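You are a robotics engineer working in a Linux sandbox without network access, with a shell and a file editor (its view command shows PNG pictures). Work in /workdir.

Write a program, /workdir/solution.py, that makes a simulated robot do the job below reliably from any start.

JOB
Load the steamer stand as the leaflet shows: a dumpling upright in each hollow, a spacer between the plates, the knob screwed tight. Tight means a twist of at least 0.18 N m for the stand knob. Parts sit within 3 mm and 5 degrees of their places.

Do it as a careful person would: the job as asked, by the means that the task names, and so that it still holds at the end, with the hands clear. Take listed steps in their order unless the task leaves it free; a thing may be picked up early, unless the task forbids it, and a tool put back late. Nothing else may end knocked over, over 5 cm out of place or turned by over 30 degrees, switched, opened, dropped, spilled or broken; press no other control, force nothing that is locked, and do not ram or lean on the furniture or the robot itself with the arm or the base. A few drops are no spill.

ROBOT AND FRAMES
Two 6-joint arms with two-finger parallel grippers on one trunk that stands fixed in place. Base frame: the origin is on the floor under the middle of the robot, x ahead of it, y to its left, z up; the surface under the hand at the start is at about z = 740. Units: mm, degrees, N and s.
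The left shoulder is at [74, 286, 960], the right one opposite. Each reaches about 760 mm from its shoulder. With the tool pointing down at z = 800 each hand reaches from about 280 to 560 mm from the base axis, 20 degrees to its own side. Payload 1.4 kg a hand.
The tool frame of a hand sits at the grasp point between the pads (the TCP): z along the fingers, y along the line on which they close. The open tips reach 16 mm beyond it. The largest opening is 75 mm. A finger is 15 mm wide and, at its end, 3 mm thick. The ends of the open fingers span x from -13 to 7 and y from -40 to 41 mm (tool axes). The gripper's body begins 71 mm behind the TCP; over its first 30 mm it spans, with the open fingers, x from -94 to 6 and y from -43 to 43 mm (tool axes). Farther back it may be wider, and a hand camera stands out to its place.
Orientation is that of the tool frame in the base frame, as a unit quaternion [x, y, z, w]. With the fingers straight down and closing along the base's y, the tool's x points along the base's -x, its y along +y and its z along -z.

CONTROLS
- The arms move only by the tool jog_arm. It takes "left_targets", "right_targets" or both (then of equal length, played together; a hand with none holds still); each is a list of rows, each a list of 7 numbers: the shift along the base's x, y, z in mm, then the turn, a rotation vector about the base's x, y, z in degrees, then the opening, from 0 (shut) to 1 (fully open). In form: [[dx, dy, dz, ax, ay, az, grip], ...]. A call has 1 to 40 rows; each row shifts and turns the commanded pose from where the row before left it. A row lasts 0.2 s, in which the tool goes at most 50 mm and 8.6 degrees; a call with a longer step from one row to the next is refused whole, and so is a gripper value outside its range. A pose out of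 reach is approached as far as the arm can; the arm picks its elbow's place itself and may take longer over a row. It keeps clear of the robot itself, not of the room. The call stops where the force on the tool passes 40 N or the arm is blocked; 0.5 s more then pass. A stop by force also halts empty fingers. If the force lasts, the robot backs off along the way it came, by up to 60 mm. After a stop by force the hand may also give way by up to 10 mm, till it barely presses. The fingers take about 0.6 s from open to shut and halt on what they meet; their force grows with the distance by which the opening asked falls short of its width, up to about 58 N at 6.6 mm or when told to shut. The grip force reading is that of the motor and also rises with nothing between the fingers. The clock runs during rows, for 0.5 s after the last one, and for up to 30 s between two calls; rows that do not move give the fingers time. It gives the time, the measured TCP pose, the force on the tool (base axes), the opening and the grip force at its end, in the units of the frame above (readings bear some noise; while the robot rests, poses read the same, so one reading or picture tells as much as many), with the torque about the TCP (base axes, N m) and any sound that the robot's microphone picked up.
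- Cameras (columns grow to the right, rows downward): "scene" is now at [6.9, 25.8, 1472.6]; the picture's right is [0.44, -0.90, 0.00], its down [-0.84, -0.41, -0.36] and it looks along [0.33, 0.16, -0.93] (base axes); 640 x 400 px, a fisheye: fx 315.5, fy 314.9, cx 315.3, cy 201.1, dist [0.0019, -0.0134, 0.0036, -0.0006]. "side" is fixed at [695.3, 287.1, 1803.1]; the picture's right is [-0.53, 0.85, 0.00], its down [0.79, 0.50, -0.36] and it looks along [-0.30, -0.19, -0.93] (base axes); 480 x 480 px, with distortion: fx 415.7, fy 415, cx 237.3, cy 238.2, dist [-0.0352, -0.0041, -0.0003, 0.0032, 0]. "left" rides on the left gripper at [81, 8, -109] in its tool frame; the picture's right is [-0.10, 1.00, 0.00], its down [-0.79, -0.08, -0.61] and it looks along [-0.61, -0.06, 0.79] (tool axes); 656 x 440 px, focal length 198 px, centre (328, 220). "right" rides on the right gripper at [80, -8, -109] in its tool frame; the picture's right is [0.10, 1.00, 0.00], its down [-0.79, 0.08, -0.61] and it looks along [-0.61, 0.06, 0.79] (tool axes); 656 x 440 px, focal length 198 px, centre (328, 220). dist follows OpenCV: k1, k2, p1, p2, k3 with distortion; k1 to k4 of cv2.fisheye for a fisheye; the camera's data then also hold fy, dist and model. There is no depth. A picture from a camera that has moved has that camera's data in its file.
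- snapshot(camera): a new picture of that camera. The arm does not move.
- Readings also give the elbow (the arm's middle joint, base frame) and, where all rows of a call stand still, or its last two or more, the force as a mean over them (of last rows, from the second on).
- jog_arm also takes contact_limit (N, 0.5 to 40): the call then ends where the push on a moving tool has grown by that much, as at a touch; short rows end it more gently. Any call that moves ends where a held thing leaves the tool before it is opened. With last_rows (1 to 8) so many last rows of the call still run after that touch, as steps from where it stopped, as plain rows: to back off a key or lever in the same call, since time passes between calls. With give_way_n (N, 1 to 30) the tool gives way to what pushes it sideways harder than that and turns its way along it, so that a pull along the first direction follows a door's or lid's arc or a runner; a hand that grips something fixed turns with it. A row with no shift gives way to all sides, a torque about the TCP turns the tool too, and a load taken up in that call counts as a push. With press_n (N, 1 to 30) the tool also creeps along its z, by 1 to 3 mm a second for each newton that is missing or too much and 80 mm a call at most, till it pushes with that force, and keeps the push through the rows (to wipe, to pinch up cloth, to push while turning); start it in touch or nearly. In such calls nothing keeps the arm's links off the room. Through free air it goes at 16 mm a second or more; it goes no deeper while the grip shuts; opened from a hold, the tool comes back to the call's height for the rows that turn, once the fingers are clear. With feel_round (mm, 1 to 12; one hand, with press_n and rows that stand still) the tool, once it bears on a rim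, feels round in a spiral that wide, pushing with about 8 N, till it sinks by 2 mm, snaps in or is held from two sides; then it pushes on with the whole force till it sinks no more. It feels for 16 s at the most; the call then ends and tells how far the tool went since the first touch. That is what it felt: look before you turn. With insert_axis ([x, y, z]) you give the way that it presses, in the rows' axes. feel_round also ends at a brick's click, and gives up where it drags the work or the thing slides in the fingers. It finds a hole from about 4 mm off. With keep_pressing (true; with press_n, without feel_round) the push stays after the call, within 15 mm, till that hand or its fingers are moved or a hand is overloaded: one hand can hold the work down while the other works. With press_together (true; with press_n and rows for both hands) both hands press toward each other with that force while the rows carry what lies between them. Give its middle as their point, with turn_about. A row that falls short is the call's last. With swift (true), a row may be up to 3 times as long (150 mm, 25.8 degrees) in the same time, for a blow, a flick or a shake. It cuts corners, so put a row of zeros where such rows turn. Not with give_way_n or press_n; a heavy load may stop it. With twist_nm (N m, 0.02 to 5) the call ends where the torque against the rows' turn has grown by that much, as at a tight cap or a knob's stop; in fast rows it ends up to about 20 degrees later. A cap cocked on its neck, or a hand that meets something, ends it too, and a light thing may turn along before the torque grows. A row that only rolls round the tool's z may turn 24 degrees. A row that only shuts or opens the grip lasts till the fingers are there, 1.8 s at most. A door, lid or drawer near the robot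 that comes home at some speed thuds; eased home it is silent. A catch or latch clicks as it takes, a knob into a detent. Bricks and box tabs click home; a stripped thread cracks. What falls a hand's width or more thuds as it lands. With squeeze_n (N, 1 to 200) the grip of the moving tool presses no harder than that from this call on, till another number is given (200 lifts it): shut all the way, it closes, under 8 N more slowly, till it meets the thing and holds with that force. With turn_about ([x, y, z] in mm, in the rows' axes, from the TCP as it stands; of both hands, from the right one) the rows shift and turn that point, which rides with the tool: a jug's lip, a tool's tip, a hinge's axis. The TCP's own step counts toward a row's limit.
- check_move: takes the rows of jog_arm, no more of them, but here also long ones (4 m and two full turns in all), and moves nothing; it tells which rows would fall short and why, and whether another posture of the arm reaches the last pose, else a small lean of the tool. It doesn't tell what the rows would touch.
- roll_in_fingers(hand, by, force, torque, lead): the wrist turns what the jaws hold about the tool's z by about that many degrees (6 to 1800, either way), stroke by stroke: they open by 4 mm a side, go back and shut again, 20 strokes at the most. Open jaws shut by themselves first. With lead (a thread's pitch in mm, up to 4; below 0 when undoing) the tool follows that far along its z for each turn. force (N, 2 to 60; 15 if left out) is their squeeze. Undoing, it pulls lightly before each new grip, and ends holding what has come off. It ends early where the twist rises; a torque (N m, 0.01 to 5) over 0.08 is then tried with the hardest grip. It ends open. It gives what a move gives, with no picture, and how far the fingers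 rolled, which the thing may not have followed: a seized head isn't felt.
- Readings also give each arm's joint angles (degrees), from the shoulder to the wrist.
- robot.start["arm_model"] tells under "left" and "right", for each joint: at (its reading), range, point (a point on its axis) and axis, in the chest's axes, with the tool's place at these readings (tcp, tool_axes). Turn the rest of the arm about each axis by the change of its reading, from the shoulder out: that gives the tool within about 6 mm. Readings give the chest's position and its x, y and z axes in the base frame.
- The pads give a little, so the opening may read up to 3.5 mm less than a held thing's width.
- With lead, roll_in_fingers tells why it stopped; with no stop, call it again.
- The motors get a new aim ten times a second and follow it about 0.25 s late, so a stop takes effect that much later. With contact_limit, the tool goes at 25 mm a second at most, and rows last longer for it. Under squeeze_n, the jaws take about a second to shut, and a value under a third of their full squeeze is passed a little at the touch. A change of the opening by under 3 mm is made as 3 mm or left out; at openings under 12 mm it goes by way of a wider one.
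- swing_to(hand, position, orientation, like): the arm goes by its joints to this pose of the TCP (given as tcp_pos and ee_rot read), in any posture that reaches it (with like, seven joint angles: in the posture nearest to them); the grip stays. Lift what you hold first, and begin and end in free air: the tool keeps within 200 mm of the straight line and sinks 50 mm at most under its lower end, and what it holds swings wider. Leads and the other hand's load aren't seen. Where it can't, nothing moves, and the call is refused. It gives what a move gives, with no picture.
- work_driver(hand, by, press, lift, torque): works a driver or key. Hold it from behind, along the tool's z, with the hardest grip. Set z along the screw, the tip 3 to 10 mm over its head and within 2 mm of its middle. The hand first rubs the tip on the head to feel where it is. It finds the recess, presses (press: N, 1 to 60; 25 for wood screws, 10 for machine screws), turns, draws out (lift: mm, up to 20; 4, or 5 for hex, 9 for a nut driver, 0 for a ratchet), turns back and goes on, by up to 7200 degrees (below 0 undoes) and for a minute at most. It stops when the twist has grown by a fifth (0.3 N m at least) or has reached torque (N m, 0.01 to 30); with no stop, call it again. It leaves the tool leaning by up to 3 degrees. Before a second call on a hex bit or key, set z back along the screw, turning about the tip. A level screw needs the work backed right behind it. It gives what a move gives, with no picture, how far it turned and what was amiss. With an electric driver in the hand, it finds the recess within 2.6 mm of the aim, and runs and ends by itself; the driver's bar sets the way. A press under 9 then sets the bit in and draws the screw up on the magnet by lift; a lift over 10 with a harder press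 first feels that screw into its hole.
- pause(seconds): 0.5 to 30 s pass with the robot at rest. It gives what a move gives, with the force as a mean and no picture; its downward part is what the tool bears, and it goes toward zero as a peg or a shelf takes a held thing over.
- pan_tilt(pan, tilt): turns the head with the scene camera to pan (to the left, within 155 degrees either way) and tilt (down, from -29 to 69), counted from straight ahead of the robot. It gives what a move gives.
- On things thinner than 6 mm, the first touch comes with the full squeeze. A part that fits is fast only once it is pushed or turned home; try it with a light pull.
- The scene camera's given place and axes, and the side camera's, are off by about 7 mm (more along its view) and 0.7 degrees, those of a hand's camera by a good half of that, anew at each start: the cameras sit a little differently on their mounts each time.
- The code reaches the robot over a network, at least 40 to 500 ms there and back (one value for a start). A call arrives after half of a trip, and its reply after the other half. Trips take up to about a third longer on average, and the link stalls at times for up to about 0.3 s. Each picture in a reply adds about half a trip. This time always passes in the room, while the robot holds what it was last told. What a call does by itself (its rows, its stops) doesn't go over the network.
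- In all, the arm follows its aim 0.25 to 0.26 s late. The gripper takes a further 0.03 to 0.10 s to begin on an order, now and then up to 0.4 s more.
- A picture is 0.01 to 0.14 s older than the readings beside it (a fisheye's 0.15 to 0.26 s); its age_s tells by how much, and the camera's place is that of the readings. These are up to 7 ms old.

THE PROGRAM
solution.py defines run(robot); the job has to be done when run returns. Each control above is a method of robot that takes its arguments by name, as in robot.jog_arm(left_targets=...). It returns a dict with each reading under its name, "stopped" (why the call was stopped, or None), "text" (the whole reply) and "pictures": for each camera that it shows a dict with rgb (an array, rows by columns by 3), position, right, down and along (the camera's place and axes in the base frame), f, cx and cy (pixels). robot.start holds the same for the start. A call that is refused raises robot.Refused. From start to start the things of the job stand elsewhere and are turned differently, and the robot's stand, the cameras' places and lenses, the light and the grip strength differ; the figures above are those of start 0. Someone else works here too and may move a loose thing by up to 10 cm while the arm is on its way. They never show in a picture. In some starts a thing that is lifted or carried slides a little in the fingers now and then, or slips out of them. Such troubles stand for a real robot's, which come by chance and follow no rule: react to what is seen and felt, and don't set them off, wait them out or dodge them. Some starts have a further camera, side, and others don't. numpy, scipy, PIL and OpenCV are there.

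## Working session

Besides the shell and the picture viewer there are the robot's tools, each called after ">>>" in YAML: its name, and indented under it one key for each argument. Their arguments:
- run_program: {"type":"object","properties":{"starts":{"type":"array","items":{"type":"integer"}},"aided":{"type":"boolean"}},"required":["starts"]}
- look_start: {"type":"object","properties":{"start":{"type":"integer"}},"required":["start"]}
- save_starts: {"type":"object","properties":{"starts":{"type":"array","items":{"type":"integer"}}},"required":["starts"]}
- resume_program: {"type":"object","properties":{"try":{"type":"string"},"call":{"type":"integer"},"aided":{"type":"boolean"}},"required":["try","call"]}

Start 0 reads:
time: 0.0
left_tcp_pos: [270.0, 35.6, 960.9]
left_ee_rot: [0.007, 1.0, 0.002, 0.003]
left_contact_force: [-0.7, -0.8, -0.2]
left_torque: [0.01, -0.01, 0.01]
left_width: 75.1
left_finger_force: 0.0
left_joint angles: [46.4, 20.9, 0.0, 83.9, 75.0, 90.4, 45.6]
left_elbow: [139.0, 216.9, 1207.0]
right_tcp_pos: [319.3, -232.1, 998.5]
right_ee_rot: [-0.003, 1.0, 0.005, 0.0]
right_contact_force: [0.6, 0.4, -0.9]
right_torque: [-0.02, -0.02, 0.0]
right_width: 75.1
right_finger_force: 0.1
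right_joint angles: [12.3, 8.4, 0.0, 91.3, 80.1, 89.4, 12.1]
right_elbow: [117.1, -287.0, 1221.2]
chest position: [-0.1, 0.0, 960.0]
chest axes: [[1.0, 0.0, 0.0], [0.0, 1.0, 0.0], [0.0, 0.0, 1.0]]
head pan, tilt: [26.0, 68.8]
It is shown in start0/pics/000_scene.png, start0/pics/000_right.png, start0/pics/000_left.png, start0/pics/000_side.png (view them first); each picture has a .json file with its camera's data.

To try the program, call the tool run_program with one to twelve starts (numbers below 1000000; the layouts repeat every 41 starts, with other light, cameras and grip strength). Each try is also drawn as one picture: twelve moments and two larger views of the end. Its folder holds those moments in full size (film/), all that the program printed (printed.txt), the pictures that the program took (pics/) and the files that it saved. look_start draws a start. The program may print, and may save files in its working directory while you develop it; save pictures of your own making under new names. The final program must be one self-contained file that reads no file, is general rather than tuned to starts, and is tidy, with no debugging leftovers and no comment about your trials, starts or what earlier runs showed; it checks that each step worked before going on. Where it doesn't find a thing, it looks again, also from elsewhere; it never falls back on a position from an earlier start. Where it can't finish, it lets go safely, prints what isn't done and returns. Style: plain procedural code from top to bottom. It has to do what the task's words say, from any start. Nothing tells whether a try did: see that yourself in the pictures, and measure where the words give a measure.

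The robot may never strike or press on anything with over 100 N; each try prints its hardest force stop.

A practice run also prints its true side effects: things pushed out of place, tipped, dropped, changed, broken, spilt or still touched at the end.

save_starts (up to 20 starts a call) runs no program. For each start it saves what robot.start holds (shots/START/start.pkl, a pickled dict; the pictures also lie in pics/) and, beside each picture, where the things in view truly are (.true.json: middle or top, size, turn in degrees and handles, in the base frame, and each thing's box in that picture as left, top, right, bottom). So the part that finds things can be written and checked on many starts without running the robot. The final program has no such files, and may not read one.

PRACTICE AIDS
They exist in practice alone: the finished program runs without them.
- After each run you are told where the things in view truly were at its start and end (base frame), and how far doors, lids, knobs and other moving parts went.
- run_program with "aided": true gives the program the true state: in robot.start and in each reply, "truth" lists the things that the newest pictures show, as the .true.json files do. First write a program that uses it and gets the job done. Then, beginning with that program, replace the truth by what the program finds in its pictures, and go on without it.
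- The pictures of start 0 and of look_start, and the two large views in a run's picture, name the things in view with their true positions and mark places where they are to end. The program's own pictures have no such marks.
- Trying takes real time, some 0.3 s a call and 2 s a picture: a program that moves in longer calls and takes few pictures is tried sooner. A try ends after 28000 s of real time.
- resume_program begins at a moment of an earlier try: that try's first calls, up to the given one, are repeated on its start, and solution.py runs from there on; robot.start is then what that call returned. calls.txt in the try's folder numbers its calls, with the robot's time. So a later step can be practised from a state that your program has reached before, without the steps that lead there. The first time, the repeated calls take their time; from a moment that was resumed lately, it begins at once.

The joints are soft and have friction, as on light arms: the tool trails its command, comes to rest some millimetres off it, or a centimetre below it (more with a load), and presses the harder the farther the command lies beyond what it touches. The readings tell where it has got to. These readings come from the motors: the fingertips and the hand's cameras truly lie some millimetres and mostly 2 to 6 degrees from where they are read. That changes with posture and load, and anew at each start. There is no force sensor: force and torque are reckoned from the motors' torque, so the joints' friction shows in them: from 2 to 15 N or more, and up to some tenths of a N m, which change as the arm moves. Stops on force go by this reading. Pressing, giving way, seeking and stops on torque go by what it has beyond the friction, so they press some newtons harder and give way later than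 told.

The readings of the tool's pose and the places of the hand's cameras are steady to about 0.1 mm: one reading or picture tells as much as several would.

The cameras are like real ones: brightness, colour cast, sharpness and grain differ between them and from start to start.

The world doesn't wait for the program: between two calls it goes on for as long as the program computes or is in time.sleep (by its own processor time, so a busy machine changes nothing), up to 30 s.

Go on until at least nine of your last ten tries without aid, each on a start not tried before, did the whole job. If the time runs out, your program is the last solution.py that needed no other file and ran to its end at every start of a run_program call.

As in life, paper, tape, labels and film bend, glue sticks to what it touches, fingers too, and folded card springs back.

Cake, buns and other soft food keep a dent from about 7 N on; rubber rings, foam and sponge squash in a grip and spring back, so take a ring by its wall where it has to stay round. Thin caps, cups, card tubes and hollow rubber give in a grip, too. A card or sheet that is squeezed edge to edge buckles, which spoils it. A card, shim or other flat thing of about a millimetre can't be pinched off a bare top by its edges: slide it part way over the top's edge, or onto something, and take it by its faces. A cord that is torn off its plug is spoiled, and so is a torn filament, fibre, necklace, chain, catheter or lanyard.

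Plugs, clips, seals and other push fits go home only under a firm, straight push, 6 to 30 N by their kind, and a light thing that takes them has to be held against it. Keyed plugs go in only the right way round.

```bash
cd /workdir; ls -laR . | head -50; cat start0/pics/*.json; nproc; free -g; python3 -c "import cv2, scipy, numpy; print(cv2.__version__, scipy.__version__, numpy.__version__)"; python3 --version; pip list 2>/dev/null
```

```text
.:
total 16
drwxr-xr-x  4 agent agent 4096 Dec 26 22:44 .
drwxr-xr-x 22 root  root  4096 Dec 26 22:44 ..
drwxr-xr-x  2 agent agent 4096 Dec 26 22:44 pics
drwxr-xr-x  3 agent agent 4096 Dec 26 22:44 start0

./pics:
total 8
drwxr-xr-x 2 agent agent 4096 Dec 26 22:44 .
drwxr-xr-x 4 agent agent 4096 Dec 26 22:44 ..

./start0:
total 12
drwxr-xr-x 3 agent agent 4096 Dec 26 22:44 .
drwxr-xr-x 4 agent agent 4096 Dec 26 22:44 ..
drwxr-xr-x 2 agent agent 4096 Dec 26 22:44 pics

./start0/pics:
total 1560
drwxr-xr-x 2 agent agent   4096 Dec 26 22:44 .
drwxr-xr-x 3 agent agent   4096 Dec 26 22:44 ..
-rw-r--r-- 1 agent agent    196 Jan  1  1970 000_left.json
-rw-r--r-- 1 agent agent 406274 Jan  1  1970 000_left.png
-rw-r--r-- 1 agent agent    196 Jan  1  1970 000_right.json
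-rw-r--r-- 1 agent agent 408498 Jan  1  1970 000_right.png
-rw-r--r-- 1 agent agent    269 Jan  1  1970 000_scene.json
-rw-r--r-- 1 agent agent 383572 Jan  1  1970 000_scene.png
-rw-r--r-- 1 agent agent    275 Jan  1  1970 000_side.json
-rw-r--r-- 1 agent agent 367114 Jan  1  1970 000_side.png
{"position": [189.0, 43.4, 1070.3], "right": [0.1121, 0.9937, 0.0035], "down": [0.7826, -0.0905, 0.6159], "along": [0.6124, -0.0663, -0.7878], "f": 197.9, "cx": 328.0, "cy": 220.0, "age_s": 0.046}{"position": [239.3, -242.4, 1108.3], "right": [-0.1013, 0.9948, 0.0103], "down": [0.7875, 0.0738, 0.612], "along": [0.6081, 0.0701, -0.7908], "f": 197.9, "cx": 328.0, "cy": 220.0, "age_s": 0.042}{"position": [6.9, 25.8, 1472.6], "right": [0.4382, -0.8989, 0.0], "down": [-0.8378, -0.4084, -0.3624], "along": [0.3257, 0.1588, -0.932], "f": 315.5, "cx": 315.3, "cy": 201.1, "fy": 314.9, "dist": [0.0019, -0.0134, 0.0036, -0.0006], "model": "fisheye", "age_s": 0.247}{"position": [695.3, 287.1, 1803.1], "right": [-0.534, 0.8455, 0.0], "down": [0.7895, 0.4986, -0.3578], "along": [-0.3025, -0.1911, -0.9338], "f": 415.7, "cx": 237.3, "cy": 238.2, "fy": 415.0, "dist": [-0.0352, -0.0041, -0.0003, 0.0032, 0], "model": "radial", "age_s": 0.126}2
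               total        used        free      shared  buff/cache   available
Mem:               3           0           3           0           0           3
Swap:              0           0           0
4.12.0 1.16.1 2.3.5
Python 3.13.15
```

View /workdir/start0/pics/000_scene.png

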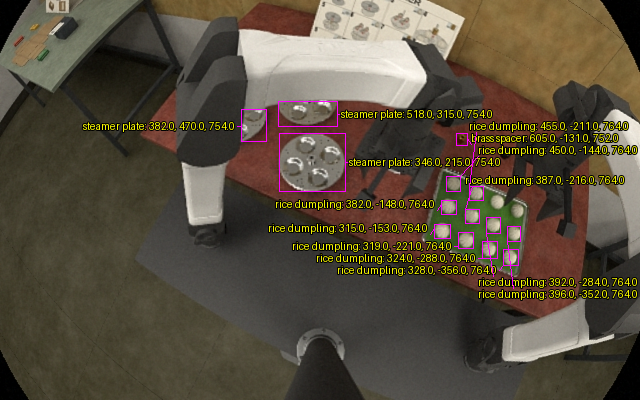

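View /workdir/start0/pics/000_right.png

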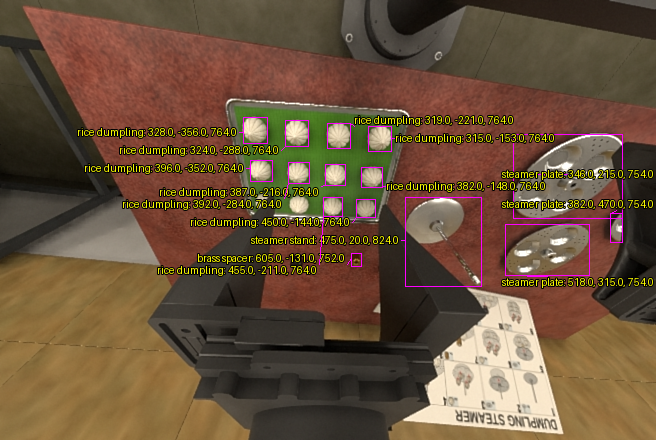

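View /workdir/start0/pics/000_left.png

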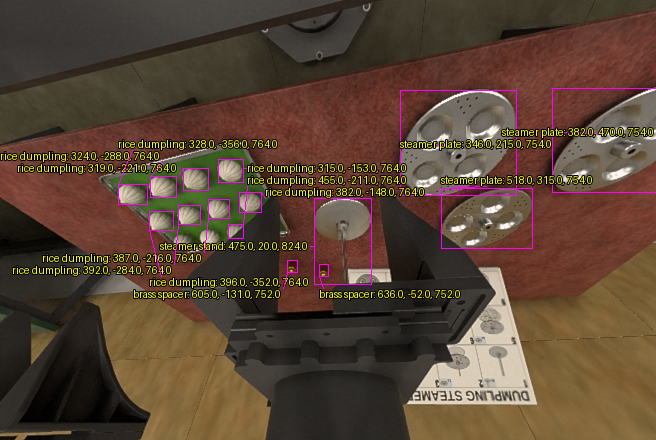

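View /workdir/start0/pics/000_side.png

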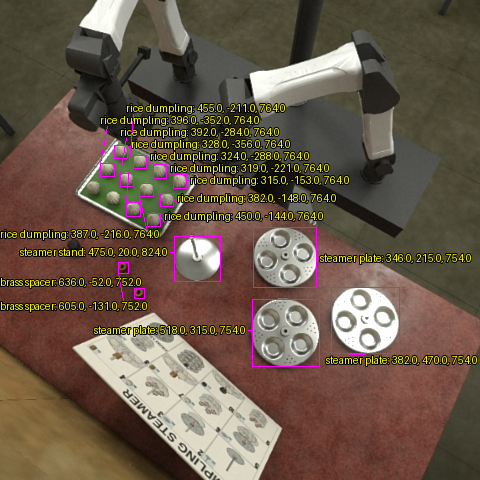

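>>> save_starts:
  starts: [0,1,2,3,4,5,6,7,8,9,10,11,12,13,14,15,16,17,18,19]

```text
shots/0: start.pkl, pics/000_scene.true.json, pics/000_right.true.json, pics/000_left.true.json, pics/000_side.true.json
shots/1: start.pkl, pics/000_scene.true.json, pics/000_right.true.json, pics/000_left.true.json, pics/000_side.true.json
shots/2: start.pkl, pics/000_scene.true.json, pics/000_right.true.json, pics/000_left.true.json, pics/000_side.true.json
shots/3: start.pkl, pics/000_scene.true.json, pics/000_right.true.json, pics/000_left.true.json, pics/000_side.true.json
shots/4: start.pkl, pics/000_scene.true.json, pics/000_right.true.json, pics/000_left.true.json, pics/000_side.true.json
shots/5: start.pkl, pics/000_scene.true.json, pics/000_right.true.json, pics/000_left.true.json, pics/000_side.true.json
shots/6: start.pkl, pics/000_scene.true.json, pics/000_right.true.json, pics/000_left.true.json, pics/000_side.true.json
shots/7: start.pkl, pics/000_scene.true.json, pics/000_right.true.json, pics/000_left.true.json, pics/000_side.true.json
shots/8: start.pkl, pics/000_scene.true.json, pics/000_right.true.json, pics/000_left.true.json, pics/000_side.true.json
shots/9: start.pkl, pics/000_scene.true.json, pics/000_right.true.json, pics/000_left.true.json, pics/000_side.true.json
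shots/10: start.pkl, pics/000_scene.true.json, pics/000_right.true.json, pics/000_left.true.json, pics/000_side.true.json
shots/11: start.pkl, pics/000_scene.true.json, pics/000_right.true.json, pics/000_left.true.json, pics/000_side.true.json
shots/12: start.pkl, pics/000_scene.true.json, pics/000_right.true.json, pics/000_left.true.json, pics/000_side.true.json
shots/13: start.pkl, pics/000_scene.true.json, pics/000_right.true.json, pics/000_left.true.json, pics/000_side.true.json
shots/14: start.pkl, pics/000_scene.true.json, pics/000_right.true.json, pics/000_left.true.json, pics/000_side.true.json
shots/15: start.pkl, pics/000_scene.true.json, pics/000_right.true.json, pics/000_left.true.json, pics/000_side.true.json
shots/16: start.pkl, pics/000_scene.true.json, pics/000_right.true.json, pics/000_left.true.json, pics/000_side.true.json
shots/17: start.pkl, pics/000_scene.true.json, pics/000_right.true.json, pics/000_left.true.json, pics/000_side.true.json
shots/18: start.pkl, pics/000_scene.true.json, pics/000_right.true.json, pics/000_left.true.json, pics/000_side.true.json
shots/19: start.pkl, pics/000_scene.true.json, pics/000_right.true.json, pics/000_left.true.json, pics/000_side.true.json
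```

>>> look_start:
  start: 1

```text
time: 0.0
left_tcp_pos: [269.3, 41.6, 960.8]
left_ee_rot: [0.007, 1.0, 0.001, 0.003]
left_contact_force: [-0.3, 0.6, 0.7]
left_torque: [-0.01, -0.01, -0.04]
left_width: 75.0
left_finger_force: 0.0
left_joint angles: [45.8, 19.8, 0.0, 85.6, 74.4, 90.4, 45.0]
left_elbow: [135.9, 222.1, 1207.8]
right_tcp_pos: [288.4, -167.1, 986.9]
right_ee_rot: [-0.003, 1.0, 0.005, -0.002]
right_contact_force: [0.4, -0.1, -0.3]
right_torque: [0.01, -0.01, -0.03]
right_width: 75.0
right_finger_force: 0.1
right_joint angles: [25.6, 6.7, 0.0, 96.0, 77.3, 89.3, 25.4]
right_elbow: [105.9, -278.1, 1221.9]
chest position: [0.1, 0.1, 960.1]
chest axes: [[1.0, 0.0, 0.0], [0.0, 1.0, 0.0], [0.0, 0.0, 1.0]]
head pan, tilt: [1.2, 65.5]
pictures: runs/002_start1/pics/000_scene.png, runs/002_start1/pics/000_right.png, runs/002_start1/pics/000_left.png, runs/002_start1/pics/000_side.png
```

```bash
cd /workdir; ls shots/0 shots/0/pics; for c in scene right left side; do cat shots/0/pics/000_$c.true.json; echo; echo; done; python3 -c "
import pickle
d=pickle.load(open('shots/0/start.pkl','rb'))
for k,v in d.items():
    if k=='pictures':
        for c,p in v.items(): print(c,{a:(b if a!='rgb' else b.shape) for a,b in p.items()})
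    else: print(k,':',repr(v))
"
```

```text
shots/0:
pics
start.pkl

shots/0/pics:
000_left.json
000_left.png
000_left.true.json
000_right.json
000_right.png
000_right.true.json
000_scene.json
000_scene.png
000_scene.true.json
000_side.json
000_side.png
000_side.true.json
{"time_s": 0.0, "things": [{"name": "steamer stand", "centre": [475.0, 20.0, 824.0], "size": [124.0, 124.0, 168.0], "yaw": 41.0, "tilt": 0, "foot_top_z": [740.0, 908.0]}, {"name": "steamer plate", "centre": [346.0, 215.0, 754.0], "size": [168.0, 168.0, 28.0], "yaw": -90.0, "tilt": 0, "foot_top_z": [740.0, 768.0], "box": [279, 133, 345, 191]}, {"name": "rice dumpling", "centre": [315.0, -153.0, 764.0], "size": [38.0, 36.0, 40.0], "yaw": -86.0, "tilt": 0, "foot_top_z": [744.0, 783.0], "box": [434, 224, 450, 238]}, {"name": "rice dumpling", "centre": [319.0, -221.0, 764.0], "size": [38.0, 36.0, 40.0], "yaw": -49.0, "tilt": 0, "foot_top_z": [744.0, 783.0], "box": [458, 232, 473, 248]}, {"name": "rice dumpling", "centre": [324.0, -288.0, 764.0], "size": [38.0, 36.0, 40.0], "yaw": -12.0, "tilt": 0, "foot_top_z": [744.0, 783.0], "box": [482, 241, 497, 258]}, {"name": "rice dumpling", "centre": [328.0, -356.0, 764.0], "size": [38.0, 36.0, 40.0], "yaw": 25.0, "tilt": 0, "foot_top_z": [744.0, 783.0], "box": [503, 249, 518, 265]}, {"name": "brass spacer", "centre": [636.0, -52.0, 752.0], "size": [22.0, 22.0, 24.0], "yaw": -112.0, "tilt": 0, "foot_top_z": [740.0, 764.0]}, {"name": "steamer plate", "centre": [382.0, 470.0, 754.0], "size": [168.0, 168.0, 28.0], "yaw": -95.0, "tilt": 0, "foot_top_z": [740.0, 768.0], "box": [241, 109, 266, 141]}, {"name": "rice dumpling", "centre": [382.0, -148.0, 764.0], "size": [38.0, 36.0, 40.0], "yaw": -49.0, "tilt": 0, "foot_top_z": [744.0, 783.0], "box": [441, 200, 456, 214]},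 {"name": "rice dumpling", "centre": [387.0, -216.0, 764.0], "size": [38.0, 36.0, 40.0], "yaw": -12.0, "tilt": 0, "foot_top_z": [744.0, 783.0], "box": [465, 209, 479, 223]}, {"name": "rice dumpling", "centre": [392.0, -284.0, 764.0], "size": [38.0, 36.0, 40.0], "yaw": 25.0, "tilt": 0, "foot_top_z": [744.0, 783.0], "box": [486, 217, 500, 233]}, {"name": "rice dumpling", "centre": [396.0, -352.0, 764.0], "size": [38.0, 36.0, 40.0], "yaw": 62.0, "tilt": 0, "foot_top_z": [744.0, 783.0], "box": [507, 226, 520, 241]}, {"name": "brass spacer", "centre": [605.0, -131.0, 752.0], "size": [22.0, 22.0, 24.0], "yaw": -62.0, "tilt": 0, "foot_top_z": [740.0, 764.0], "box": [456, 133, 467, 145]}, {"name": "steamer plate", "centre": [518.0, 315.0, 754.0], "size": [168.0, 168.0, 28.0], "yaw": -50.0, "tilt": 0, "foot_top_z": [740.0, 768.0], "box": [278, 101, 337, 126]}, {"name": "rice dumpling", "centre": [450.0, -144.0, 764.0], "size": [38.0, 36.0, 40.0], "yaw": -12.0, "tilt": 0, "foot_top_z": [744.0, 783.0], "box": [446, 176, 460, 191]}, {"name": "rice dumpling", "centre": [455.0, -211.0, 764.0], "size": [38.0, 36.0, 40.0], "yaw": 25.0, "tilt": 0, "foot_top_z": [744.0, 783.0], "box": [469, 186, 483, 200]}]}

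{"time_s": 0.0, "things": [{"name": "steamer stand", "centre": [475.0, 20.0, 824.0], "size": [124.0, 124.0, 168.0], "yaw": 41.0, "tilt": 0, "foot_top_z": [740.0, 908.0], "box": [405, 197, 481, 286]}, {"name": "steamer plate", "centre": [346.0, 215.0, 754.0], "size": [168.0, 168.0, 28.0], "yaw": -90.0, "tilt": 0, "foot_top_z": [740.0, 768.0], "box": [513, 134, 622, 218]}, {"name": "rice dumpling", "centre": [315.0, -153.0, 764.0], "size": [38.0, 36.0, 40.0], "yaw": -86.0, "tilt": 0, "foot_top_z": [744.0, 783.0], "box": [368, 126, 391, 151]}, {"name": "rice dumpling", "centre": [319.0, -221.0, 764.0], "size": [38.0, 36.0, 40.0], "yaw": -49.0, "tilt": 0, "foot_top_z": [744.0, 783.0], "box": [327, 123, 350, 148]}, {"name": "rice dumpling", "centre": [324.0, -288.0, 764.0], "size": [38.0, 36.0, 40.0], "yaw": -12.0, "tilt": 0, "foot_top_z": [744.0, 783.0], "box": [285, 120, 308, 146]}, {"name": "rice dumpling", "centre": [328.0, -356.0, 764.0], "size": [38.0, 36.0, 40.0], "yaw": 25.0, "tilt": 0, "foot_top_z": [744.0, 783.0], "box": [243, 117, 267, 143]}, {"name": "brass spacer", "centre": [636.0, -52.0, 752.0], "size": [22.0, 22.0, 24.0], "yaw": -112.0, "tilt": 0, "foot_top_z": [740.0, 764.0]}, {"name": "steamer plate", "centre": [382.0, 470.0, 754.0], "size": [168.0, 168.0, 28.0], "yaw": -95.0, "tilt": 0, "foot_top_z": [740.0, 768.0], "box": [610, 213, 622, 242]}, {"name": "rice dumpling", "centre": [382.0, -148.0, 764.0], "size": [38.0, 36.0, 40.0], "yaw": -49.0, "tilt": 0, "foot_top_z": [744.0, 783.0], "box": [361, 167, 382, 187]}, {"name": "rice dumpling", "centre": [387.0, -216.0, 764.0], "size": [38.0, 36.0, 40.0], "yaw": -12.0, "tilt": 0, "foot_top_z": [744.0, 783.0], "box": [325, 164, 345, 185]}, {"name": "rice dumpling", "centre": [392.0, -284.0, 764.0], "size": [38.0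, 36.0, 40.0], "yaw": 25.0, "tilt": 0, "foot_top_z": [744.0, 783.0], "box": [288, 162, 309, 183]}, {"name": "rice dumpling", "centre": [396.0, -352.0, 764.0], "size": [38.0, 36.0, 40.0], "yaw": 62.0, "tilt": 0, "foot_top_z": [744.0, 783.0], "box": [250, 160, 272, 181]}, {"name": "brass spacer", "centre": [605.0, -131.0, 752.0], "size": [22.0, 22.0, 24.0], "yaw": -62.0, "tilt": 0, "foot_top_z": [740.0, 764.0], "box": [351, 253, 361, 266]}, {"name": "steamer plate", "centre": [518.0, 315.0, 754.0], "size": [168.0, 168.0, 28.0], "yaw": -50.0, "tilt": 0, "foot_top_z": [740.0, 768.0], "box": [505, 224, 589, 275]}, {"name": "rice dumpling", "centre": [450.0, -144.0, 764.0], "size": [38.0, 36.0, 40.0], "yaw": -12.0, "tilt": 0, "foot_top_z": [744.0, 783.0], "box": [356, 199, 375, 217]}, {"name": "rice dumpling", "centre": [455.0, -211.0, 764.0], "size": [38.0, 36.0, 40.0], "yaw": 25.0, "tilt": 0, "foot_top_z": [744.0, 783.0], "box": [323, 197, 342, 216]}]}

{"time_s": 0.0, "things": [{"name": "steamer stand", "centre": [475.0, 20.0, 824.0], "size": [124.0, 124.0, 168.0], "yaw": 41.0, "tilt": 0, "foot_top_z": [740.0, 908.0], "box": [314, 198, 371, 284]}, {"name": "steamer plate", "centre": [346.0, 215.0, 754.0], "size": [168.0, 168.0, 28.0], "yaw": -90.0, "tilt": 0, "foot_top_z": [740.0, 768.0], "box": [400, 90, 516, 195]}, {"name": "rice dumpling", "centre": [315.0, -153.0, 764.0], "size": [38.0, 36.0, 40.0], "yaw": -86.0, "tilt": 0, "foot_top_z": [744.0, 783.0], "box": [218, 159, 243, 182]}, {"name": "rice dumpling", "centre": [319.0, -221.0, 764.0], "size": [38.0, 36.0, 40.0], "yaw": -49.0, "tilt": 0, "foot_top_z": [744.0, 783.0], "box": [183, 168, 208, 190]}, {"name": "rice dumpling", "centre": [324.0, -288.0, 764.0], "size": [38.0, 36.0, 40.0], "yaw": -12.0, "tilt": 0, "foot_top_z":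 [744.0, 783.0], "box": [150, 176, 176, 197]}, {"name": "rice dumpling", "centre": [328.0, -356.0, 764.0], "size": [38.0, 36.0, 40.0], "yaw": 25.0, "tilt": 0, "foot_top_z": [744.0, 783.0], "box": [118, 184, 147, 204]}, {"name": "brass spacer", "centre": [636.0, -52.0, 752.0], "size": [22.0, 22.0, 24.0], "yaw": -112.0, "tilt": 0, "foot_top_z": [740.0, 764.0], "box": [319, 264, 328, 276]}, {"name": "steamer plate", "centre": [382.0, 470.0, 754.0], "size": [168.0, 168.0, 28.0], "yaw": -95.0, "tilt": 0, "foot_top_z": [740.0, 768.0], "box": [552, 88, 656, 192]}, {"name": "rice dumpling", "centre": [382.0, -148.0, 764.0], "size": [38.0, 36.0, 40.0], "yaw": -49.0, "tilt": 0, "foot_top_z": [744.0, 783.0], "box": [239, 192, 261, 212]}, {"name": "rice dumpling", "centre": [387.0, -216.0, 764.0], "size": [38.0, 36.0, 40.0], "yaw": -12.0, "tilt": 0, "foot_top_z": [744.0, 783.0], "box": [208, 199, 229, 218]}, {"name": "rice dumpling", "centre": [392.0, -284.0, 764.0], "size": [38.0, 36.0, 40.0], "yaw": 25.0, "tilt": 0, "foot_top_z": [744.0, 783.0], "box": [178, 205, 200, 224]}, {"name": "rice dumpling", "centre": [396.0, -352.0, 764.0], "size": [38.0, 36.0, 40.0], "yaw": 62.0, "tilt": 0, "foot_top_z": [744.0, 783.0], "box": [149, 211, 173, 230]}, {"name": "brass spacer", "centre": [605.0, -131.0, 752.0], "size": [22.0, 22.0, 24.0], "yaw": -62.0, "tilt": 0, "foot_top_z": [740.0, 764.0], "box": [287, 260, 297, 272]}, {"name": "steamer plate", "centre": [518.0, 315.0, 754.0], "size": [168.0, 168.0, 28.0], "yaw": -50.0, "tilt": 0, "foot_top_z": [740.0, 768.0], "box": [441, 188, 532, 248]}, {"name": "rice dumpling", "centre": [450.0, -144.0, 764.0], "size": [38.0, 36.0, 40.0], "yaw": -12.0, "tilt": 0, "foot_top_z": [744.0, 783.0]}, {"name": "rice dumpling", "centre": [455.0, -211.0, 764.0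], "size": [38.0, 36.0, 40.0], "yaw": 25.0, "tilt": 0, "foot_top_z": [744.0, 783.0], "box": [228, 224, 243, 238]}]}

{"time_s": 0.0, "things": [{"name": "steamer stand", "centre": [475.0, 20.0, 824.0], "size": [124.0, 124.0, 168.0], "yaw": 41.0, "tilt": 0, "foot_top_z": [740.0, 908.0], "box": [174, 236, 220, 281]}, {"name": "steamer plate", "centre": [346.0, 215.0, 754.0], "size": [168.0, 168.0, 28.0], "yaw": -90.0, "tilt": 0, "foot_top_z": [740.0, 768.0], "box": [253, 227, 316, 287]}, {"name": "rice dumpling", "centre": [315.0, -153.0, 764.0], "size": [38.0, 36.0, 40.0], "yaw": -86.0, "tilt": 0, "foot_top_z": [744.0, 783.0], "box": [173, 174, 186, 188]}, {"name": "rice dumpling", "centre": [319.0, -221.0, 764.0], "size": [38.0, 36.0, 40.0], "yaw": -49.0, "tilt": 0, "foot_top_z": [744.0, 783.0], "box": [153, 164, 166, 178]}, {"name": "rice dumpling", "centre": [324.0, -288.0, 764.0], "size": [38.0, 36.0, 40.0], "yaw": -12.0, "tilt": 0, "foot_top_z": [744.0, 783.0], "box": [133, 155, 146, 168]}, {"name": "rice dumpling", "centre": [328.0, -356.0, 764.0], "size": [38.0, 36.0, 40.0], "yaw": 25.0, "tilt": 0, "foot_top_z": [744.0, 783.0], "box": [114, 145, 127, 158]}, {"name": "brass spacer", "centre": [636.0, -52.0, 752.0], "size": [22.0, 22.0, 24.0], "yaw": -112.0, "tilt": 0, "foot_top_z": [740.0, 764.0], "box": [134, 288, 144, 298]}, {"name": "steamer plate", "centre": [382.0, 470.0, 754.0], "size": [168.0, 168.0, 28.0], "yaw": -95.0, "tilt": 0, "foot_top_z": [740.0, 768.0], "box": [331, 287, 399, 353]}, {"name": "rice dumpling", "centre": [382.0, -148.0, 764.0], "size": [38.0, 36.0, 40.0], "yaw": -49.0, "tilt": 0, "foot_top_z": [744.0, 783.0], "box": [160, 193, 173, 206]}, {"name": "rice dumpling", "centre": [387.0, -216.0, 764.0], "size": [38.0, 36.0, 40.0], "yaw": -12.0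, "tilt": 0, "foot_top_z": [744.0, 783.0], "box": [139, 183, 153, 196]}, {"name": "rice dumpling", "centre": [392.0, -284.0, 764.0], "size": [38.0, 36.0, 40.0], "yaw": 25.0, "tilt": 0, "foot_top_z": [744.0, 783.0], "box": [120, 173, 133, 186]}, {"name": "rice dumpling", "centre": [396.0, -352.0, 764.0], "size": [38.0, 36.0, 40.0], "yaw": 62.0, "tilt": 0, "foot_top_z": [744.0, 783.0], "box": [100, 163, 114, 176]}, {"name": "brass spacer", "centre": [605.0, -131.0, 752.0], "size": [22.0, 22.0, 24.0], "yaw": -62.0, "tilt": 0, "foot_top_z": [740.0, 764.0], "box": [118, 262, 128, 273]}, {"name": "steamer plate", "centre": [518.0, 315.0, 754.0], "size": [168.0, 168.0, 28.0], "yaw": -50.0, "tilt": 0, "foot_top_z": [740.0, 768.0], "box": [252, 299, 319, 366]}, {"name": "rice dumpling", "centre": [450.0, -144.0, 764.0], "size": [38.0, 36.0, 40.0], "yaw": -12.0, "tilt": 0, "foot_top_z": [744.0, 783.0], "box": [147, 213, 160, 226]}, {"name": "rice dumpling", "centre": [455.0, -211.0, 764.0], "size": [38.0, 36.0, 40.0], "yaw": 25.0, "tilt": 0, "foot_top_z": [744.0, 783.0], "box": [126, 202, 140, 216]}]}

stopped : None
text : 'time: 0.0\nleft_tcp_pos: [270.0, 35.6, 960.9]\nleft_ee_rot: [0.007, 1.0, 0.002, 0.003]\nleft_contact_force: [-0.7, -0.8, -0.2]\nleft_torque: [0.01, -0.01, 0.01]\nleft_width: 75.1\nleft_finger_force: 0.0\nleft_joint angles: [46.4, 20.9, 0.0, 83.9, 75.0, 90.4, 45.6]\nleft_elbow: [139.0, 216.9, 1207.0]\nright_tcp_pos: [319.3, -232.1, 998.5]\nright_ee_rot: [-0.003, 1.0, 0.005, 0.0]\nright_contact_force: [0.6, 0.4, -0.9]\nright_torque: [-0.02, -0.02, 0.0]\nright_width: 75.1\nright_finger_force: 0.1\nright_joint angles: [12.3, 8.4, 0.0, 91.3, 80.1, 89.4, 12.1]\nright_elbow: [117.1, -287.0, 1221.2]\nchest position: [-0.1, 0.0, 960.0]\nchest axes: [[1.0, 0.0, 0.0], [0.0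, 1.0, 0.0], [0.0, 0.0, 1.0]]\nhead pan, tilt: [26.0, 68.8]'
time : 0.0
left_tcp_pos : [270.0, 35.6, 960.9]
left_ee_rot : [0.007, 1.0, 0.002, 0.003]
left_contact_force : [-0.7, -0.8, -0.2]
left_torque : [0.01, -0.01, 0.01]
left_width : 75.1
left_finger_force : 0.0
left_joint angles : [46.4, 20.9, 0.0, 83.9, 75.0, 90.4, 45.6]
left_elbow : [139.0, 216.9, 1207.0]
right_tcp_pos : [319.3, -232.1, 998.5]
right_ee_rot : [-0.003, 1.0, 0.005, 0.0]
right_contact_force : [0.6, 0.4, -0.9]
right_torque : [-0.02, -0.02, 0.0]
right_width : 75.1
right_finger_force : 0.1
right_joint angles : [12.3, 8.4, 0.0, 91.3, 80.1, 89.4, 12.1]
right_elbow : [117.1, -287.0, 1221.2]
chest position : [-0.1, 0.0, 960.0]
chest axes : [[1.0, 0.0, 0.0], [0.0, 1.0, 0.0], [0.0, 0.0, 1.0]]
head pan, tilt : [26.0, 68.8]
scene {'position': array([   6.9,   25.8, 1472.6]), 'right': array([ 0.4382, -0.8989,  0.    ]), 'down': array([-0.8378, -0.4084, -0.3624]), 'along': array([ 0.3257,  0.1588, -0.932 ]), 'f': 315.5, 'cx': 315.3, 'cy': 201.1, 'fy': 314.9, 'dist': array([ 0.0019, -0.0134,  0.0036, -0.0006]), 'model': 'fisheye', 'age_s': 0.247, 'rgb': (400, 640, 3)}
right {'position': array([ 239.3, -242.4, 1108.3]), 'right': array([-0.1013,  0.9948,  0.0103]), 'down': array([0.7875, 0.0738, 0.612 ]), 'along': array([ 0.6081,  0.0701, -0.7908]), 'f': 197.9, 'cx': 328.0, 'cy': 220.0, 'age_s': 0.042, 'rgb': (440, 656, 3)}
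left {'position': array([ 189. ,   43.4, 1070.3]), 'right': array([0.1121, 0.9937, 0.0035]), 'down': array([ 0.7826, -0.0905,  0.6159]), 'along': array([ 0.6124, -0.0663, -0.7878]), 'f': 197.9, 'cx': 328.0, 'cy': 220.0, 'age_s': 0.046, 'rgb': (440, 656, 3)}
side {'position': array([ 695.3,  287.1, 1803.1]), 'right': array([-0.534 ,  0.8455,  0.    ]), 'down': array([ 0.7895,  0.4986, -0.3578]), 'along': array([-0.3025, -0.1911, -0.9338]), 'f': 415.7, 'cx': 237.3, 'cy': 238.2, 'fy': 415.0, 'dist': array([-0.0352, -0.0041, -0.0003,  0.0032,  0.    ]), 'model': 'radial', 'age_s': 0.126, 'rgb': (480, 480, 3)}
arm_model : {'left': {'at': [46.39, 20.93, 0.0, 83.93, 75.01, 90.38, 45.59], 'range': [[-148.0, 173.0], [-88.0, 118.0], [0.0, 0.0], [2.0, 175.0], [-88.0, 88.0], [2.0, 178.0], [-118.0, 118.0]], 'point': [[60.0, 300.0, -40.9], [73.8, 285.5, 0.0], [73.8, 285.5, 0.0], [138.8, 217.2, 246.6], [312.8, 34.6, 241.7], [340.2, 5.9, 167.8], [313.2, 34.6, 132.4]], 'axis': [[0.0, 0.0, -1.0], [0.724, 0.6898, 0.0], [0.0, 0.0, 0.0], [0.724, 0.6898, 0.0], [0.724, 0.6898, 0.0], [0.6898, -0.724, 0.0023], [-0.0064, -0.0029, 1.0]], 'slides': [False, False, False, False, False, False, False], 'tcp': [270.0, 35.6, 1.1], 'tool_axes': [[-0.9999, 0.0139, -0.0064], [0.0139, 0.9999, 0.003], [0.0064, 0.0029, -1.0]]}, 'right': {'at': [12.34, 8.41, 0.0, 91.33, 80.13, 89.43, 12.06], 'range': [[-148.0, 173.0], [-88.0, 118.0], [0.0, 0.0], [2.0, 175.0], [-88.0, 88.0], [2.0, 178.0], [-118.0, 118.0]], 'point': [[60.0, -300.0, -40.9], [79.5, -295.7, 0.0], [79.5, -295.7, 0.0], [117.3, -287.4, 261.2], [363.1, -233.7, 278.8], [401.8, -225.2, 204.9], [363.2, -233.3, 169.5]], 'axis': [[0.0, 0.0, 1.0], [-0.2138, 0.9769, 0.0], [0.0, 0.0, 0.0], [-0.2138, 0.9769, 0.0], [-0.2138, 0.9769, 0.0], [-0.9769, -0.2138, -0.0023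], [0.0001, 0.0102, -0.9999]], 'slides': [False, False, False, False, False, False, False], 'tcp': [319.2, -232.2, 38.5], 'tool_axes': [[-1.0, -0.0049, -0.0001], [-0.0049, 0.9999, 0.0102], [0.0001, 0.0102, -0.9999]]}}
```

View /workdir/runs/002_start1/pics/000_scene.png

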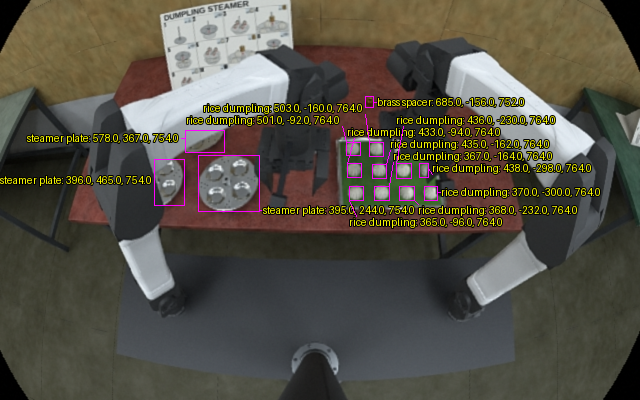

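View /workdir/runs/002_start1/pics/000_side.png

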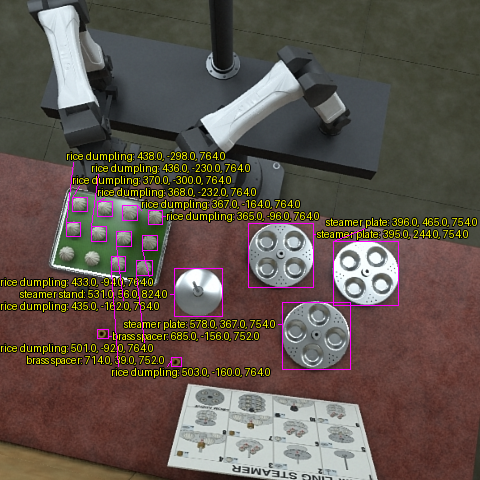

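```bash
cd /workdir; cat > lst.py <<'E'
import json,glob,pickle,sys
for s in range(41):
    th={}
    fs=glob.glob(f'shots/{s}/pics/*.true.json')
    if not fs: continue
    for f in fs:
        for t in json.load(open(f))['things']:
            th[(t['name'],tuple(t['centre']))]=t
    d=pickle.load(open(f'shots/{s}/start.pkl','rb'))
    print(s,'cams',list(d['pictures']),'L',d['left_tcp_pos'],'R',d['right_tcp_pos'],d['chest position'],d['head pan, tilt'])
    by={}
    for (n,c),t in th.items(): by.setdefault(n,[]).append(t)
    for n,l in by.items():
        if n=='rice dumpling':
            import numpy as np
            c=np.array([t['centre'] for t in l]); print('   ',n,len(l),c.min(0),c.max(0),l[0]['size'],l[0]['foot_top_z'])
        else: print('   ',n,[(t['centre'],t['yaw']) for t in l],l[0]['size'],l[0]['foot_top_z'])
E
python3 lst.py
```

```text
0 cams ['scene', 'right', 'left', 'side'] L [270.0, 35.6, 960.9] R [319.3, -232.1, 998.5] [-0.1, 0.0, 960.0] [26.0, 68.8]
    steamer stand [([475.0, 20.0, 824.0], 41.0)] [124.0, 124.0, 168.0] [740.0, 908.0]
    steamer plate [([346.0, 215.0, 754.0], -90.0), ([382.0, 470.0, 754.0], -95.0), ([518.0, 315.0, 754.0], -50.0)] [168.0, 168.0, 28.0] [740.0, 768.0]
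    rice dumpling 10 [ 315. -356.  764.] [ 455. -144.  764.] [38.0, 36.0, 40.0] [744.0, 783.0]
    brass spacer [([636.0, -52.0, 752.0], -112.0), ([605.0, -131.0, 752.0], -62.0)] [22.0, 22.0, 24.0] [740.0, 764.0]
1 cams ['scene', 'right', 'left', 'side'] L [269.3, 41.6, 960.8] R [288.4, -167.1, 986.9] [0.1, 0.1, 960.1] [1.2, 65.5]
    steamer stand [([531.0, 56.0, 824.0], -94.0)] [124.0, 124.0, 168.0] [740.0, 908.0]
    steamer plate [([395.0, 244.0, 754.0], -78.0), ([396.0, 465.0, 754.0], -70.0), ([578.0, 367.0, 754.0], -44.0)] [168.0, 168.0, 28.0] [740.0, 768.0]
    rice dumpling 10 [ 365. -300.  764.] [503. -92. 764.] [38.0, 36.0, 40.0] [744.0, 783.0]
    brass spacer [([714.0, 39.0, 752.0], 58.0), ([685.0, -156.0, 752.0], -118.0)] [22.0, 22.0, 24.0] [740.0, 764.0]
2 cams ['scene', 'right', 'left', 'side'] L [270.1, 34.6, 962.1] R [348.5, -296.5, 960.2] [-0.0, 0.0, 960.0] [1.4, 68.8]
    steamer stand [([545.0, 21.0, 824.0], 177.0)] [124.0, 124.0, 168.0] [740.0, 908.0]
    steamer plate [([424.0, 198.0, 754.0], -96.0), ([410.0, 416.0, 754.0], -67.0), ([568.0, 315.0, 754.0], -50.0)] [168.0, 168.0, 28.0] [740.0, 768.0]
    rice dumpling 10 [ 330. -382.  764.] [ 470. -177.  764.] [38.0, 36.0, 40.0] [744.0, 783.0]
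    brass spacer [([683.0, -62.0, 752.0], -160.0), ([711.0, -106.0, 752.0], -99.0)] [22.0, 22.0, 24.0] [740.0, 764.0]
3 cams ['scene', 'right', 'left', 'side'] L [302.2, 141.3, 960.1] R [312.9, -114.2, 960.5] [-0.0, 0.0, 960.2] [16.0, 68.8]
    steamer stand [([573.0, 194.0, 824.0], 125.0)] [124.0, 124.0, 168.0] [740.0, 908.0]
    steamer plate [([396.0, 395.0, 754.0], -82.0), ([412.0, 651.0, 754.0], -64.0), ([580.0, 448.0, 754.0], -52.0)] [168.0, 168.0, 28.0] [740.0, 768.0]
    rice dumpling 10 [ 366. -192.  764.] [513.  15. 764.] [38.0, 36.0, 40.0] [744.0, 783.0]
    brass spacer [([663.0, 62.0, 752.0], -121.0), ([587.0, 32.0, 752.0], -102.0)] [22.0, 22.0, 24.0] [740.0, 764.0]
4 cams ['scene', 'right', 'left', 'side'] L [278.3, 188.9, 1011.8] R [264.1, -65.3, 960.0] [0.1, -0.0, 960.0] [55.5, 68.8]
    steamer stand [([373.0, 244.0, 824.0], -176.0)] [124.0, 124.0, 168.0] [740.0, 908.0]
    steamer plate [([246.0, 415.0, 754.0], -90.0), ([246.0, 615.0, 754.0], -70.0), ([418.0, 515.0, 754.0], -50.0)] [168.0, 168.0, 28.0] [740.0, 768.0]
    rice dumpling 10 [ 199. -146.  764.] [355.  64. 764.] [38.0, 36.0, 40.0] [744.0, 783.0]
    brass spacer [([539.0, 184.0, 752.0], -103.0), ([475.0, 103.0, 752.0], 140.0)] [22.0, 22.0, 24.0] [740.0, 764.0]
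5 cams ['scene', 'right', 'left', 'side'] L [330.7, 216.6, 960.0] R [316.1, -101.5, 960.3] [0.0, 0.0, 960.1] [10.9, 68.8]
    steamer stand [([493.0, 194.0, 824.0], -150.0)] [124.0, 124.0, 168.0] [740.0, 908.0]
    steamer plate [([348.0, 396.0, 754.0], -93.0), ([355.0, 610.0, 754.0], -67.0), ([518.0, 515.0, 754.0], -50.0)] [168.0, 168.0, 28.0] [740.0, 768.0]
    rice dumpling 10 [ 305. -158.  764.] [446.  48. 764.] [38.0, 36.0, 40.0] [744.0, 783.0]
    brass spacer [([629.0, 80.0, 752.0], 24.0), ([556.0, 50.0, 752.0], 97.0)] [22.0, 22.0, 24.0] [740.0, 764.0]
6 cams ['scene', 'right', 'left', 'side'] L [269.6, 39.6, 962.0] R [339.9, -274.8, 959.4] [-0.1, -0.0, 960.0] [-8.1, 50.3]
    steamer stand [([483.0, 22.0, 824.0], 177.0)] [124.0, 124.0, 168.0] [740.0, 908.0]
    steamer plate [([364.0, 232.0, 754.0], -111.0), ([346.0, 465.0, 754.0], -70.0), ([518.0, 365.0, 754.0], -50.0)] [168.0, 168.0, 28.0] [740.0, 768.0]
    rice dumpling 10 [ 296. -343.  764.] [ 447. -134.  764.] [38.0, 36.0, 40.0] [744.0, 783.0]
    brass spacer [([611.0, -66.0, 752.0], 125.0), ([588.0, -145.0, 752.0], -53.0)] [22.0, 22.0, 24.0] [740.0, 764.0]
7 cams ['scene', 'right', 'left', 'side'] L [315.9, 100.2, 960.0] R [337.6, -246.1, 989.4] [0.1, 0.1, 960.0] [22.6, 65.1]
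    steamer stand [([486.0, 96.0, 824.0], -76.0)] [124.0, 124.0, 168.0] [740.0, 908.0]
    steamer plate [([383.0, 283.0, 754.0], -83.0), ([393.0, 538.0, 754.0], -87.0), ([518.0, 415.0, 754.0], -50.0)] [168.0, 168.0, 28.0] [740.0, 768.0]
    rice dumpling 10 [ 294. -282.  764.] [441. -74. 764.] [38.0, 36.0, 40.0] [744.0, 783.0]
    brass spacer [([608.0, 63.0, 752.0], -111.0), ([618.0, -61.0, 752.0], -89.0)] [22.0, 22.0, 24.0] [740.0, 764.0]
8 cams ['scene', 'right', 'left', 'side'] L [266.1, 51.5, 962.7] R [331.3, -212.5, 981.3] [0.1, 0.0, 960.1] [12.1, 66.0]
    steamer stand [([468.0, 92.0, 824.0], 7.0)] [124.0, 124.0, 168.0] [740.0, 908.0]
    steamer plate [([271.0, 275.0, 754.0], -91.0), ([331.0, 512.0, 754.0], -73.0), ([463.0, 346.0, 754.0], -27.0)] [168.0, 168.0, 28.0] [740.0, 768.0]
    rice dumpling 10 [ 274. -274.  764.] [411. -67. 764.] [38.0, 36.0, 40.0] [744.0, 783.0]
    brass spacer [([584.0, -35.0, 752.0], -11.0), ([615.0, -98.0, 752.0], -116.0)] [22.0, 22.0, 24.0] [740.0, 764.0]
9 cams ['scene', 'right', 'left', 'side'] L [324.4, 221.6, 961.0] R [285.1, -432.1, 993.2] [0.1, 0.0, 960.0] [13.1, 50.7]
    steamer stand [([515.0, 225.0, 824.0], -57.0)] [124.0, 124.0, 168.0] [740.0, 908.0]
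    steamer plate [([396.0, 415.0, 754.0], -90.0), ([439.0, 647.0, 754.0], -89.0), ([568.0, 515.0, 754.0], -50.0)] [168.0, 168.0, 28.0] [740.0, 768.0]
    rice dumpling 10 [ 365. -130.  764.] [505.  75. 764.] [38.0, 36.0, 40.0] [744.0, 783.0]
    brass spacer [([620.0, 78.0, 752.0], -36.0), ([688.0, 41.0, 752.0], -124.0)] [22.0, 22.0, 24.0] [740.0, 764.0]
10 cams ['scene', 'right', 'left', 'side'] L [339.5, 200.8, 959.4] R [308.8, -121.2, 959.5] [0.0, -0.1, 959.9] [28.3, 65.2]
    steamer stand [([456.0, 175.0, 824.0], -109.0)] [124.0, 124.0, 168.0] [740.0, 908.0]
    steamer plate [([296.0, 365.0, 754.0], -90.0), ([365.0, 614.0, 754.0], -69.0), ([468.0, 465.0, 754.0], -50.0)] [168.0, 168.0, 28.0] [740.0, 768.0]
    rice dumpling 10 [ 227. -188.  764.] [366.  17. 764.] [38.0, 36.0, 40.0] [744.0, 783.0]
    brass spacer [([465.0, 1.0, 752.0], -50.0), ([612.0, -39.0, 752.0], -69.0)] [22.0, 22.0, 24.0] [740.0, 764.0]
11 cams ['scene', 'right', 'left', 'side'] L [271.8, 17.3, 962.2] R [308.9, -244.0, 960.2] [0.3, -0.1, 960.0] [5.3, 67.9]
    steamer stand [([538.0, 66.0, 824.0], -116.0)] [124.0, 124.0, 168.0] [740.0, 908.0]
    steamer plate [([335.0, 180.0, 754.0], -93.0), ([421.0, 477.0, 754.0], -76.0), ([518.0, 315.0, 754.0], -50.0)] [168.0, 168.0, 28.0] [740.0, 768.0]
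    rice dumpling 10 [ 298. -352.  764.] [ 437. -147.  764.] [38.0, 36.0, 40.0] [744.0, 783.0]
    brass spacer [([518.0, -176.0, 752.0], -62.0), ([582.0, -135.0, 752.0], 122.0)] [22.0, 22.0, 24.0] [740.0, 764.0]
12 cams ['scene', 'right', 'left', 'side'] L [313.7, 105.8, 960.5] R [301.7, -137.9, 1009.7] [0.1, -0.1, 960.1] [4.3, 68.8]
    steamer stand [([487.0, 166.0, 824.0], -63.0)] [124.0, 124.0, 168.0] [740.0, 908.0]
    steamer plate [([346.0, 365.0, 754.0], -90.0), ([399.0, 606.0, 754.0], -65.0), ([558.0, 405.0, 754.0], -52.0)] [168.0, 168.0, 28.0] [740.0, 768.0]
    rice dumpling 10 [ 305. -234.  764.] [457. -25. 764.] [38.0, 36.0, 40.0] [744.0, 783.0]
    brass spacer [([634.0, 38.0, 752.0], -92.0), ([563.0, -22.0, 752.0], -85.0)] [22.0, 22.0, 24.0] [740.0, 764.0]
13 cams ['scene', 'right', 'left', 'side'] L [269.9, 49.2, 959.9] R [318.8, -231.9, 985.2] [0.0, 0.1, 960.0] [31.0, 52.9]
    steamer stand [([578.0, 107.0, 824.0], -16.0)] [124.0, 124.0, 168.0] [740.0, 908.0]
    steamer plate [([384.0, 249.0, 754.0], -90.0), ([401.0, 468.0, 754.0], -71.0), ([568.0, 365.0, 754.0], -50.0)] [168.0, 168.0, 28.0] [740.0, 768.0]
    rice dumpling 10 [ 329. -297.  764.] [468. -88. 764.] [38.0, 36.0, 40.0] [744.0, 783.0]
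    brass spacer [([610.0, -41.0, 752.0], -137.0), ([595.0, -144.0, 752.0], -116.0)] [22.0, 22.0, 24.0] [740.0, 764.0]
14 cams ['scene', 'right', 'left', 'side'] L [301.0, 142.4, 1009.2] R [262.6, -461.6, 1003.9] [0.2, -0.1, 960.1] [1.2, 62.9]
    steamer stand [([606.0, 183.0, 824.0], -116.0)] [124.0, 124.0, 168.0] [740.0, 908.0]
    steamer plate [([446.0, 365.0, 754.0], -90.0), ([446.0, 565.0, 754.0], -70.0), ([620.0, 462.0, 754.0], -52.0)] [168.0, 168.0, 28.0] [740.0, 768.0]
    rice dumpling 10 [ 393. -244.  764.] [550. -33. 764.] [38.0, 36.0, 40.0] [744.0, 783.0]
    brass spacer [([575.0, 42.0, 752.0], -100.0), ([697.0, 22.0, 752.0], -54.0)] [22.0, 22.0, 24.0] [740.0, 764.0]
15 cams ['scene', 'right', 'left', 'side'] L [253.4, 97.0, 1014.4] R [266.0, -455.5, 957.3] [0.0, 0.0, 960.0] [5.7, 68.8]
    steamer stand [([522.0, 154.0, 824.0], -97.0)] [124.0, 124.0, 168.0] [740.0, 908.0]
    steamer plate [([414.0, 344.0, 754.0], -90.0), ([429.0, 603.0, 754.0], -69.0), ([598.0, 493.0, 754.0], -49.0)] [168.0, 168.0, 28.0] [740.0, 768.0]
    rice dumpling 10 [ 335. -197.  764.] [475.  16. 764.] [38.0, 36.0, 40.0] [744.0, 783.0]
    brass spacer [([667.0, 9.0, 752.0], 166.0), ([561.0, 11.0, 752.0], -69.0)] [22.0, 22.0, 24.0] [740.0, 764.0]
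16 cams ['scene', 'right', 'left', 'side'] L [253.9, 98.9, 1015.3] R [329.7, -214.6, 959.0] [-0.1, 0.1, 960.0] [27.4, 50.4]
    steamer stand [([528.0, 138.0, 824.0], -106.0)] [124.0, 124.0, 168.0] [740.0, 908.0]
    steamer plate [([396.0, 315.0, 754.0], -90.0), ([438.0, 572.0, 754.0], -52.0), ([587.0, 385.0, 754.0], -50.0)] [168.0, 168.0, 28.0] [740.0, 768.0]
    rice dumpling 10 [ 342. -249.  764.] [479. -44. 764.] [38.0, 36.0, 40.0] [744.0, 783.0]
    brass spacer [([659.0, -41.0, 752.0], -108.0), ([572.0, -119.0, 752.0], -66.0)] [22.0, 22.0, 24.0] [740.0, 764.0]
17 cams ['scene', 'right', 'left', 'side'] L [257.8, 83.6, 1014.7] R [296.0, -151.9, 1002.7] [-0.0, -0.0, 960.1] [-11.6, 65.7]
    steamer stand [([475.0, 164.0, 824.0], -132.0)] [124.0, 124.0, 168.0] [740.0, 908.0]
    steamer plate [([291.0, 359.0, 754.0], -90.0), ([304.0, 577.0, 754.0], -75.0), ([497.0, 412.0, 754.0], -43.0)] [168.0, 168.0, 28.0] [740.0, 768.0]
    rice dumpling 10 [ 243. -220.  764.] [400. -10. 764.] [38.0, 36.0, 40.0] [744.0, 783.0]
    brass spacer [([507.0, 36.0, 752.0], -76.0), ([614.0, -37.0, 752.0], -88.0)] [22.0, 22.0, 24.0] [740.0, 764.0]
18 cams ['scene', 'right', 'left', 'side'] L [346.5, 191.2, 960.1] R [310.9, -116.0, 960.6] [0.2, -0.2, 960.1] [-0.6, 68.1]
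    steamer stand [([497.0, 171.0, 824.0], 48.0)] [124.0, 124.0, 168.0] [740.0, 908.0]
    steamer plate [([399.0, 363.0, 754.0], -89.0), ([418.0, 591.0, 754.0], -83.0), ([568.0, 465.0, 754.0], -50.0)] [168.0, 168.0, 28.0] [740.0, 768.0]
    rice dumpling 10 [ 351. -193.  764.] [488.  11. 764.] [38.0, 36.0, 40.0] [744.0, 783.0]
    brass spacer [([616.0, 102.0, 752.0], -100.0), ([646.0, 48.0, 752.0], -121.0)] [22.0, 22.0, 24.0] [740.0, 764.0]
19 cams ['scene', 'right', 'left', 'side'] L [352.4, 181.3, 960.3] R [345.9, -187.2, 959.1] [-0.2, 0.1, 959.8] [25.8, 68.8]
    steamer stand [([502.0, 147.0, 824.0], -83.0)] [124.0, 124.0, 168.0] [740.0, 908.0]
    steamer plate [([396.0, 315.0, 754.0], -90.0), ([396.0, 515.0, 754.0], -70.0), ([609.0, 412.0, 754.0], -55.0)] [168.0, 168.0, 28.0] [740.0, 768.0]
    rice dumpling 10 [ 344. -195.  764.] [481.  10. 764.] [38.0, 36.0, 40.0] [744.0, 783.0]
    brass spacer [([619.0, 28.0, 752.0], -126.0), ([565.0, -110.0, 752.0], 96.0)] [22.0, 22.0, 24.0] [740.0, 764.0]
```

```bash
cd /workdir; mkdir -p v; python3 -c "
import pickle,cv2,numpy as np
d=pickle.load(open('shots/1/start.pkl','rb'))
im=d['pictures']['side']['rgb'][:,:,::-1]
cv2.imwrite('v/a.png',cv2.resize(im[170:480,30:420],None,fx=3.5,fy=3.5,interpolation=cv2.INTER_CUBIC))
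d=pickle.load(open('shots/0/start.pkl','rb'))
im=d['pictures']['right']['rgb'][:,:,::-1]
cv2.imwrite('v/b.png',cv2.resize(im[::-1,::-1],None,fx=2.2,fy=2.2,interpolation=cv2.INTER_CUBIC))
"
```

```text
(no output)
```

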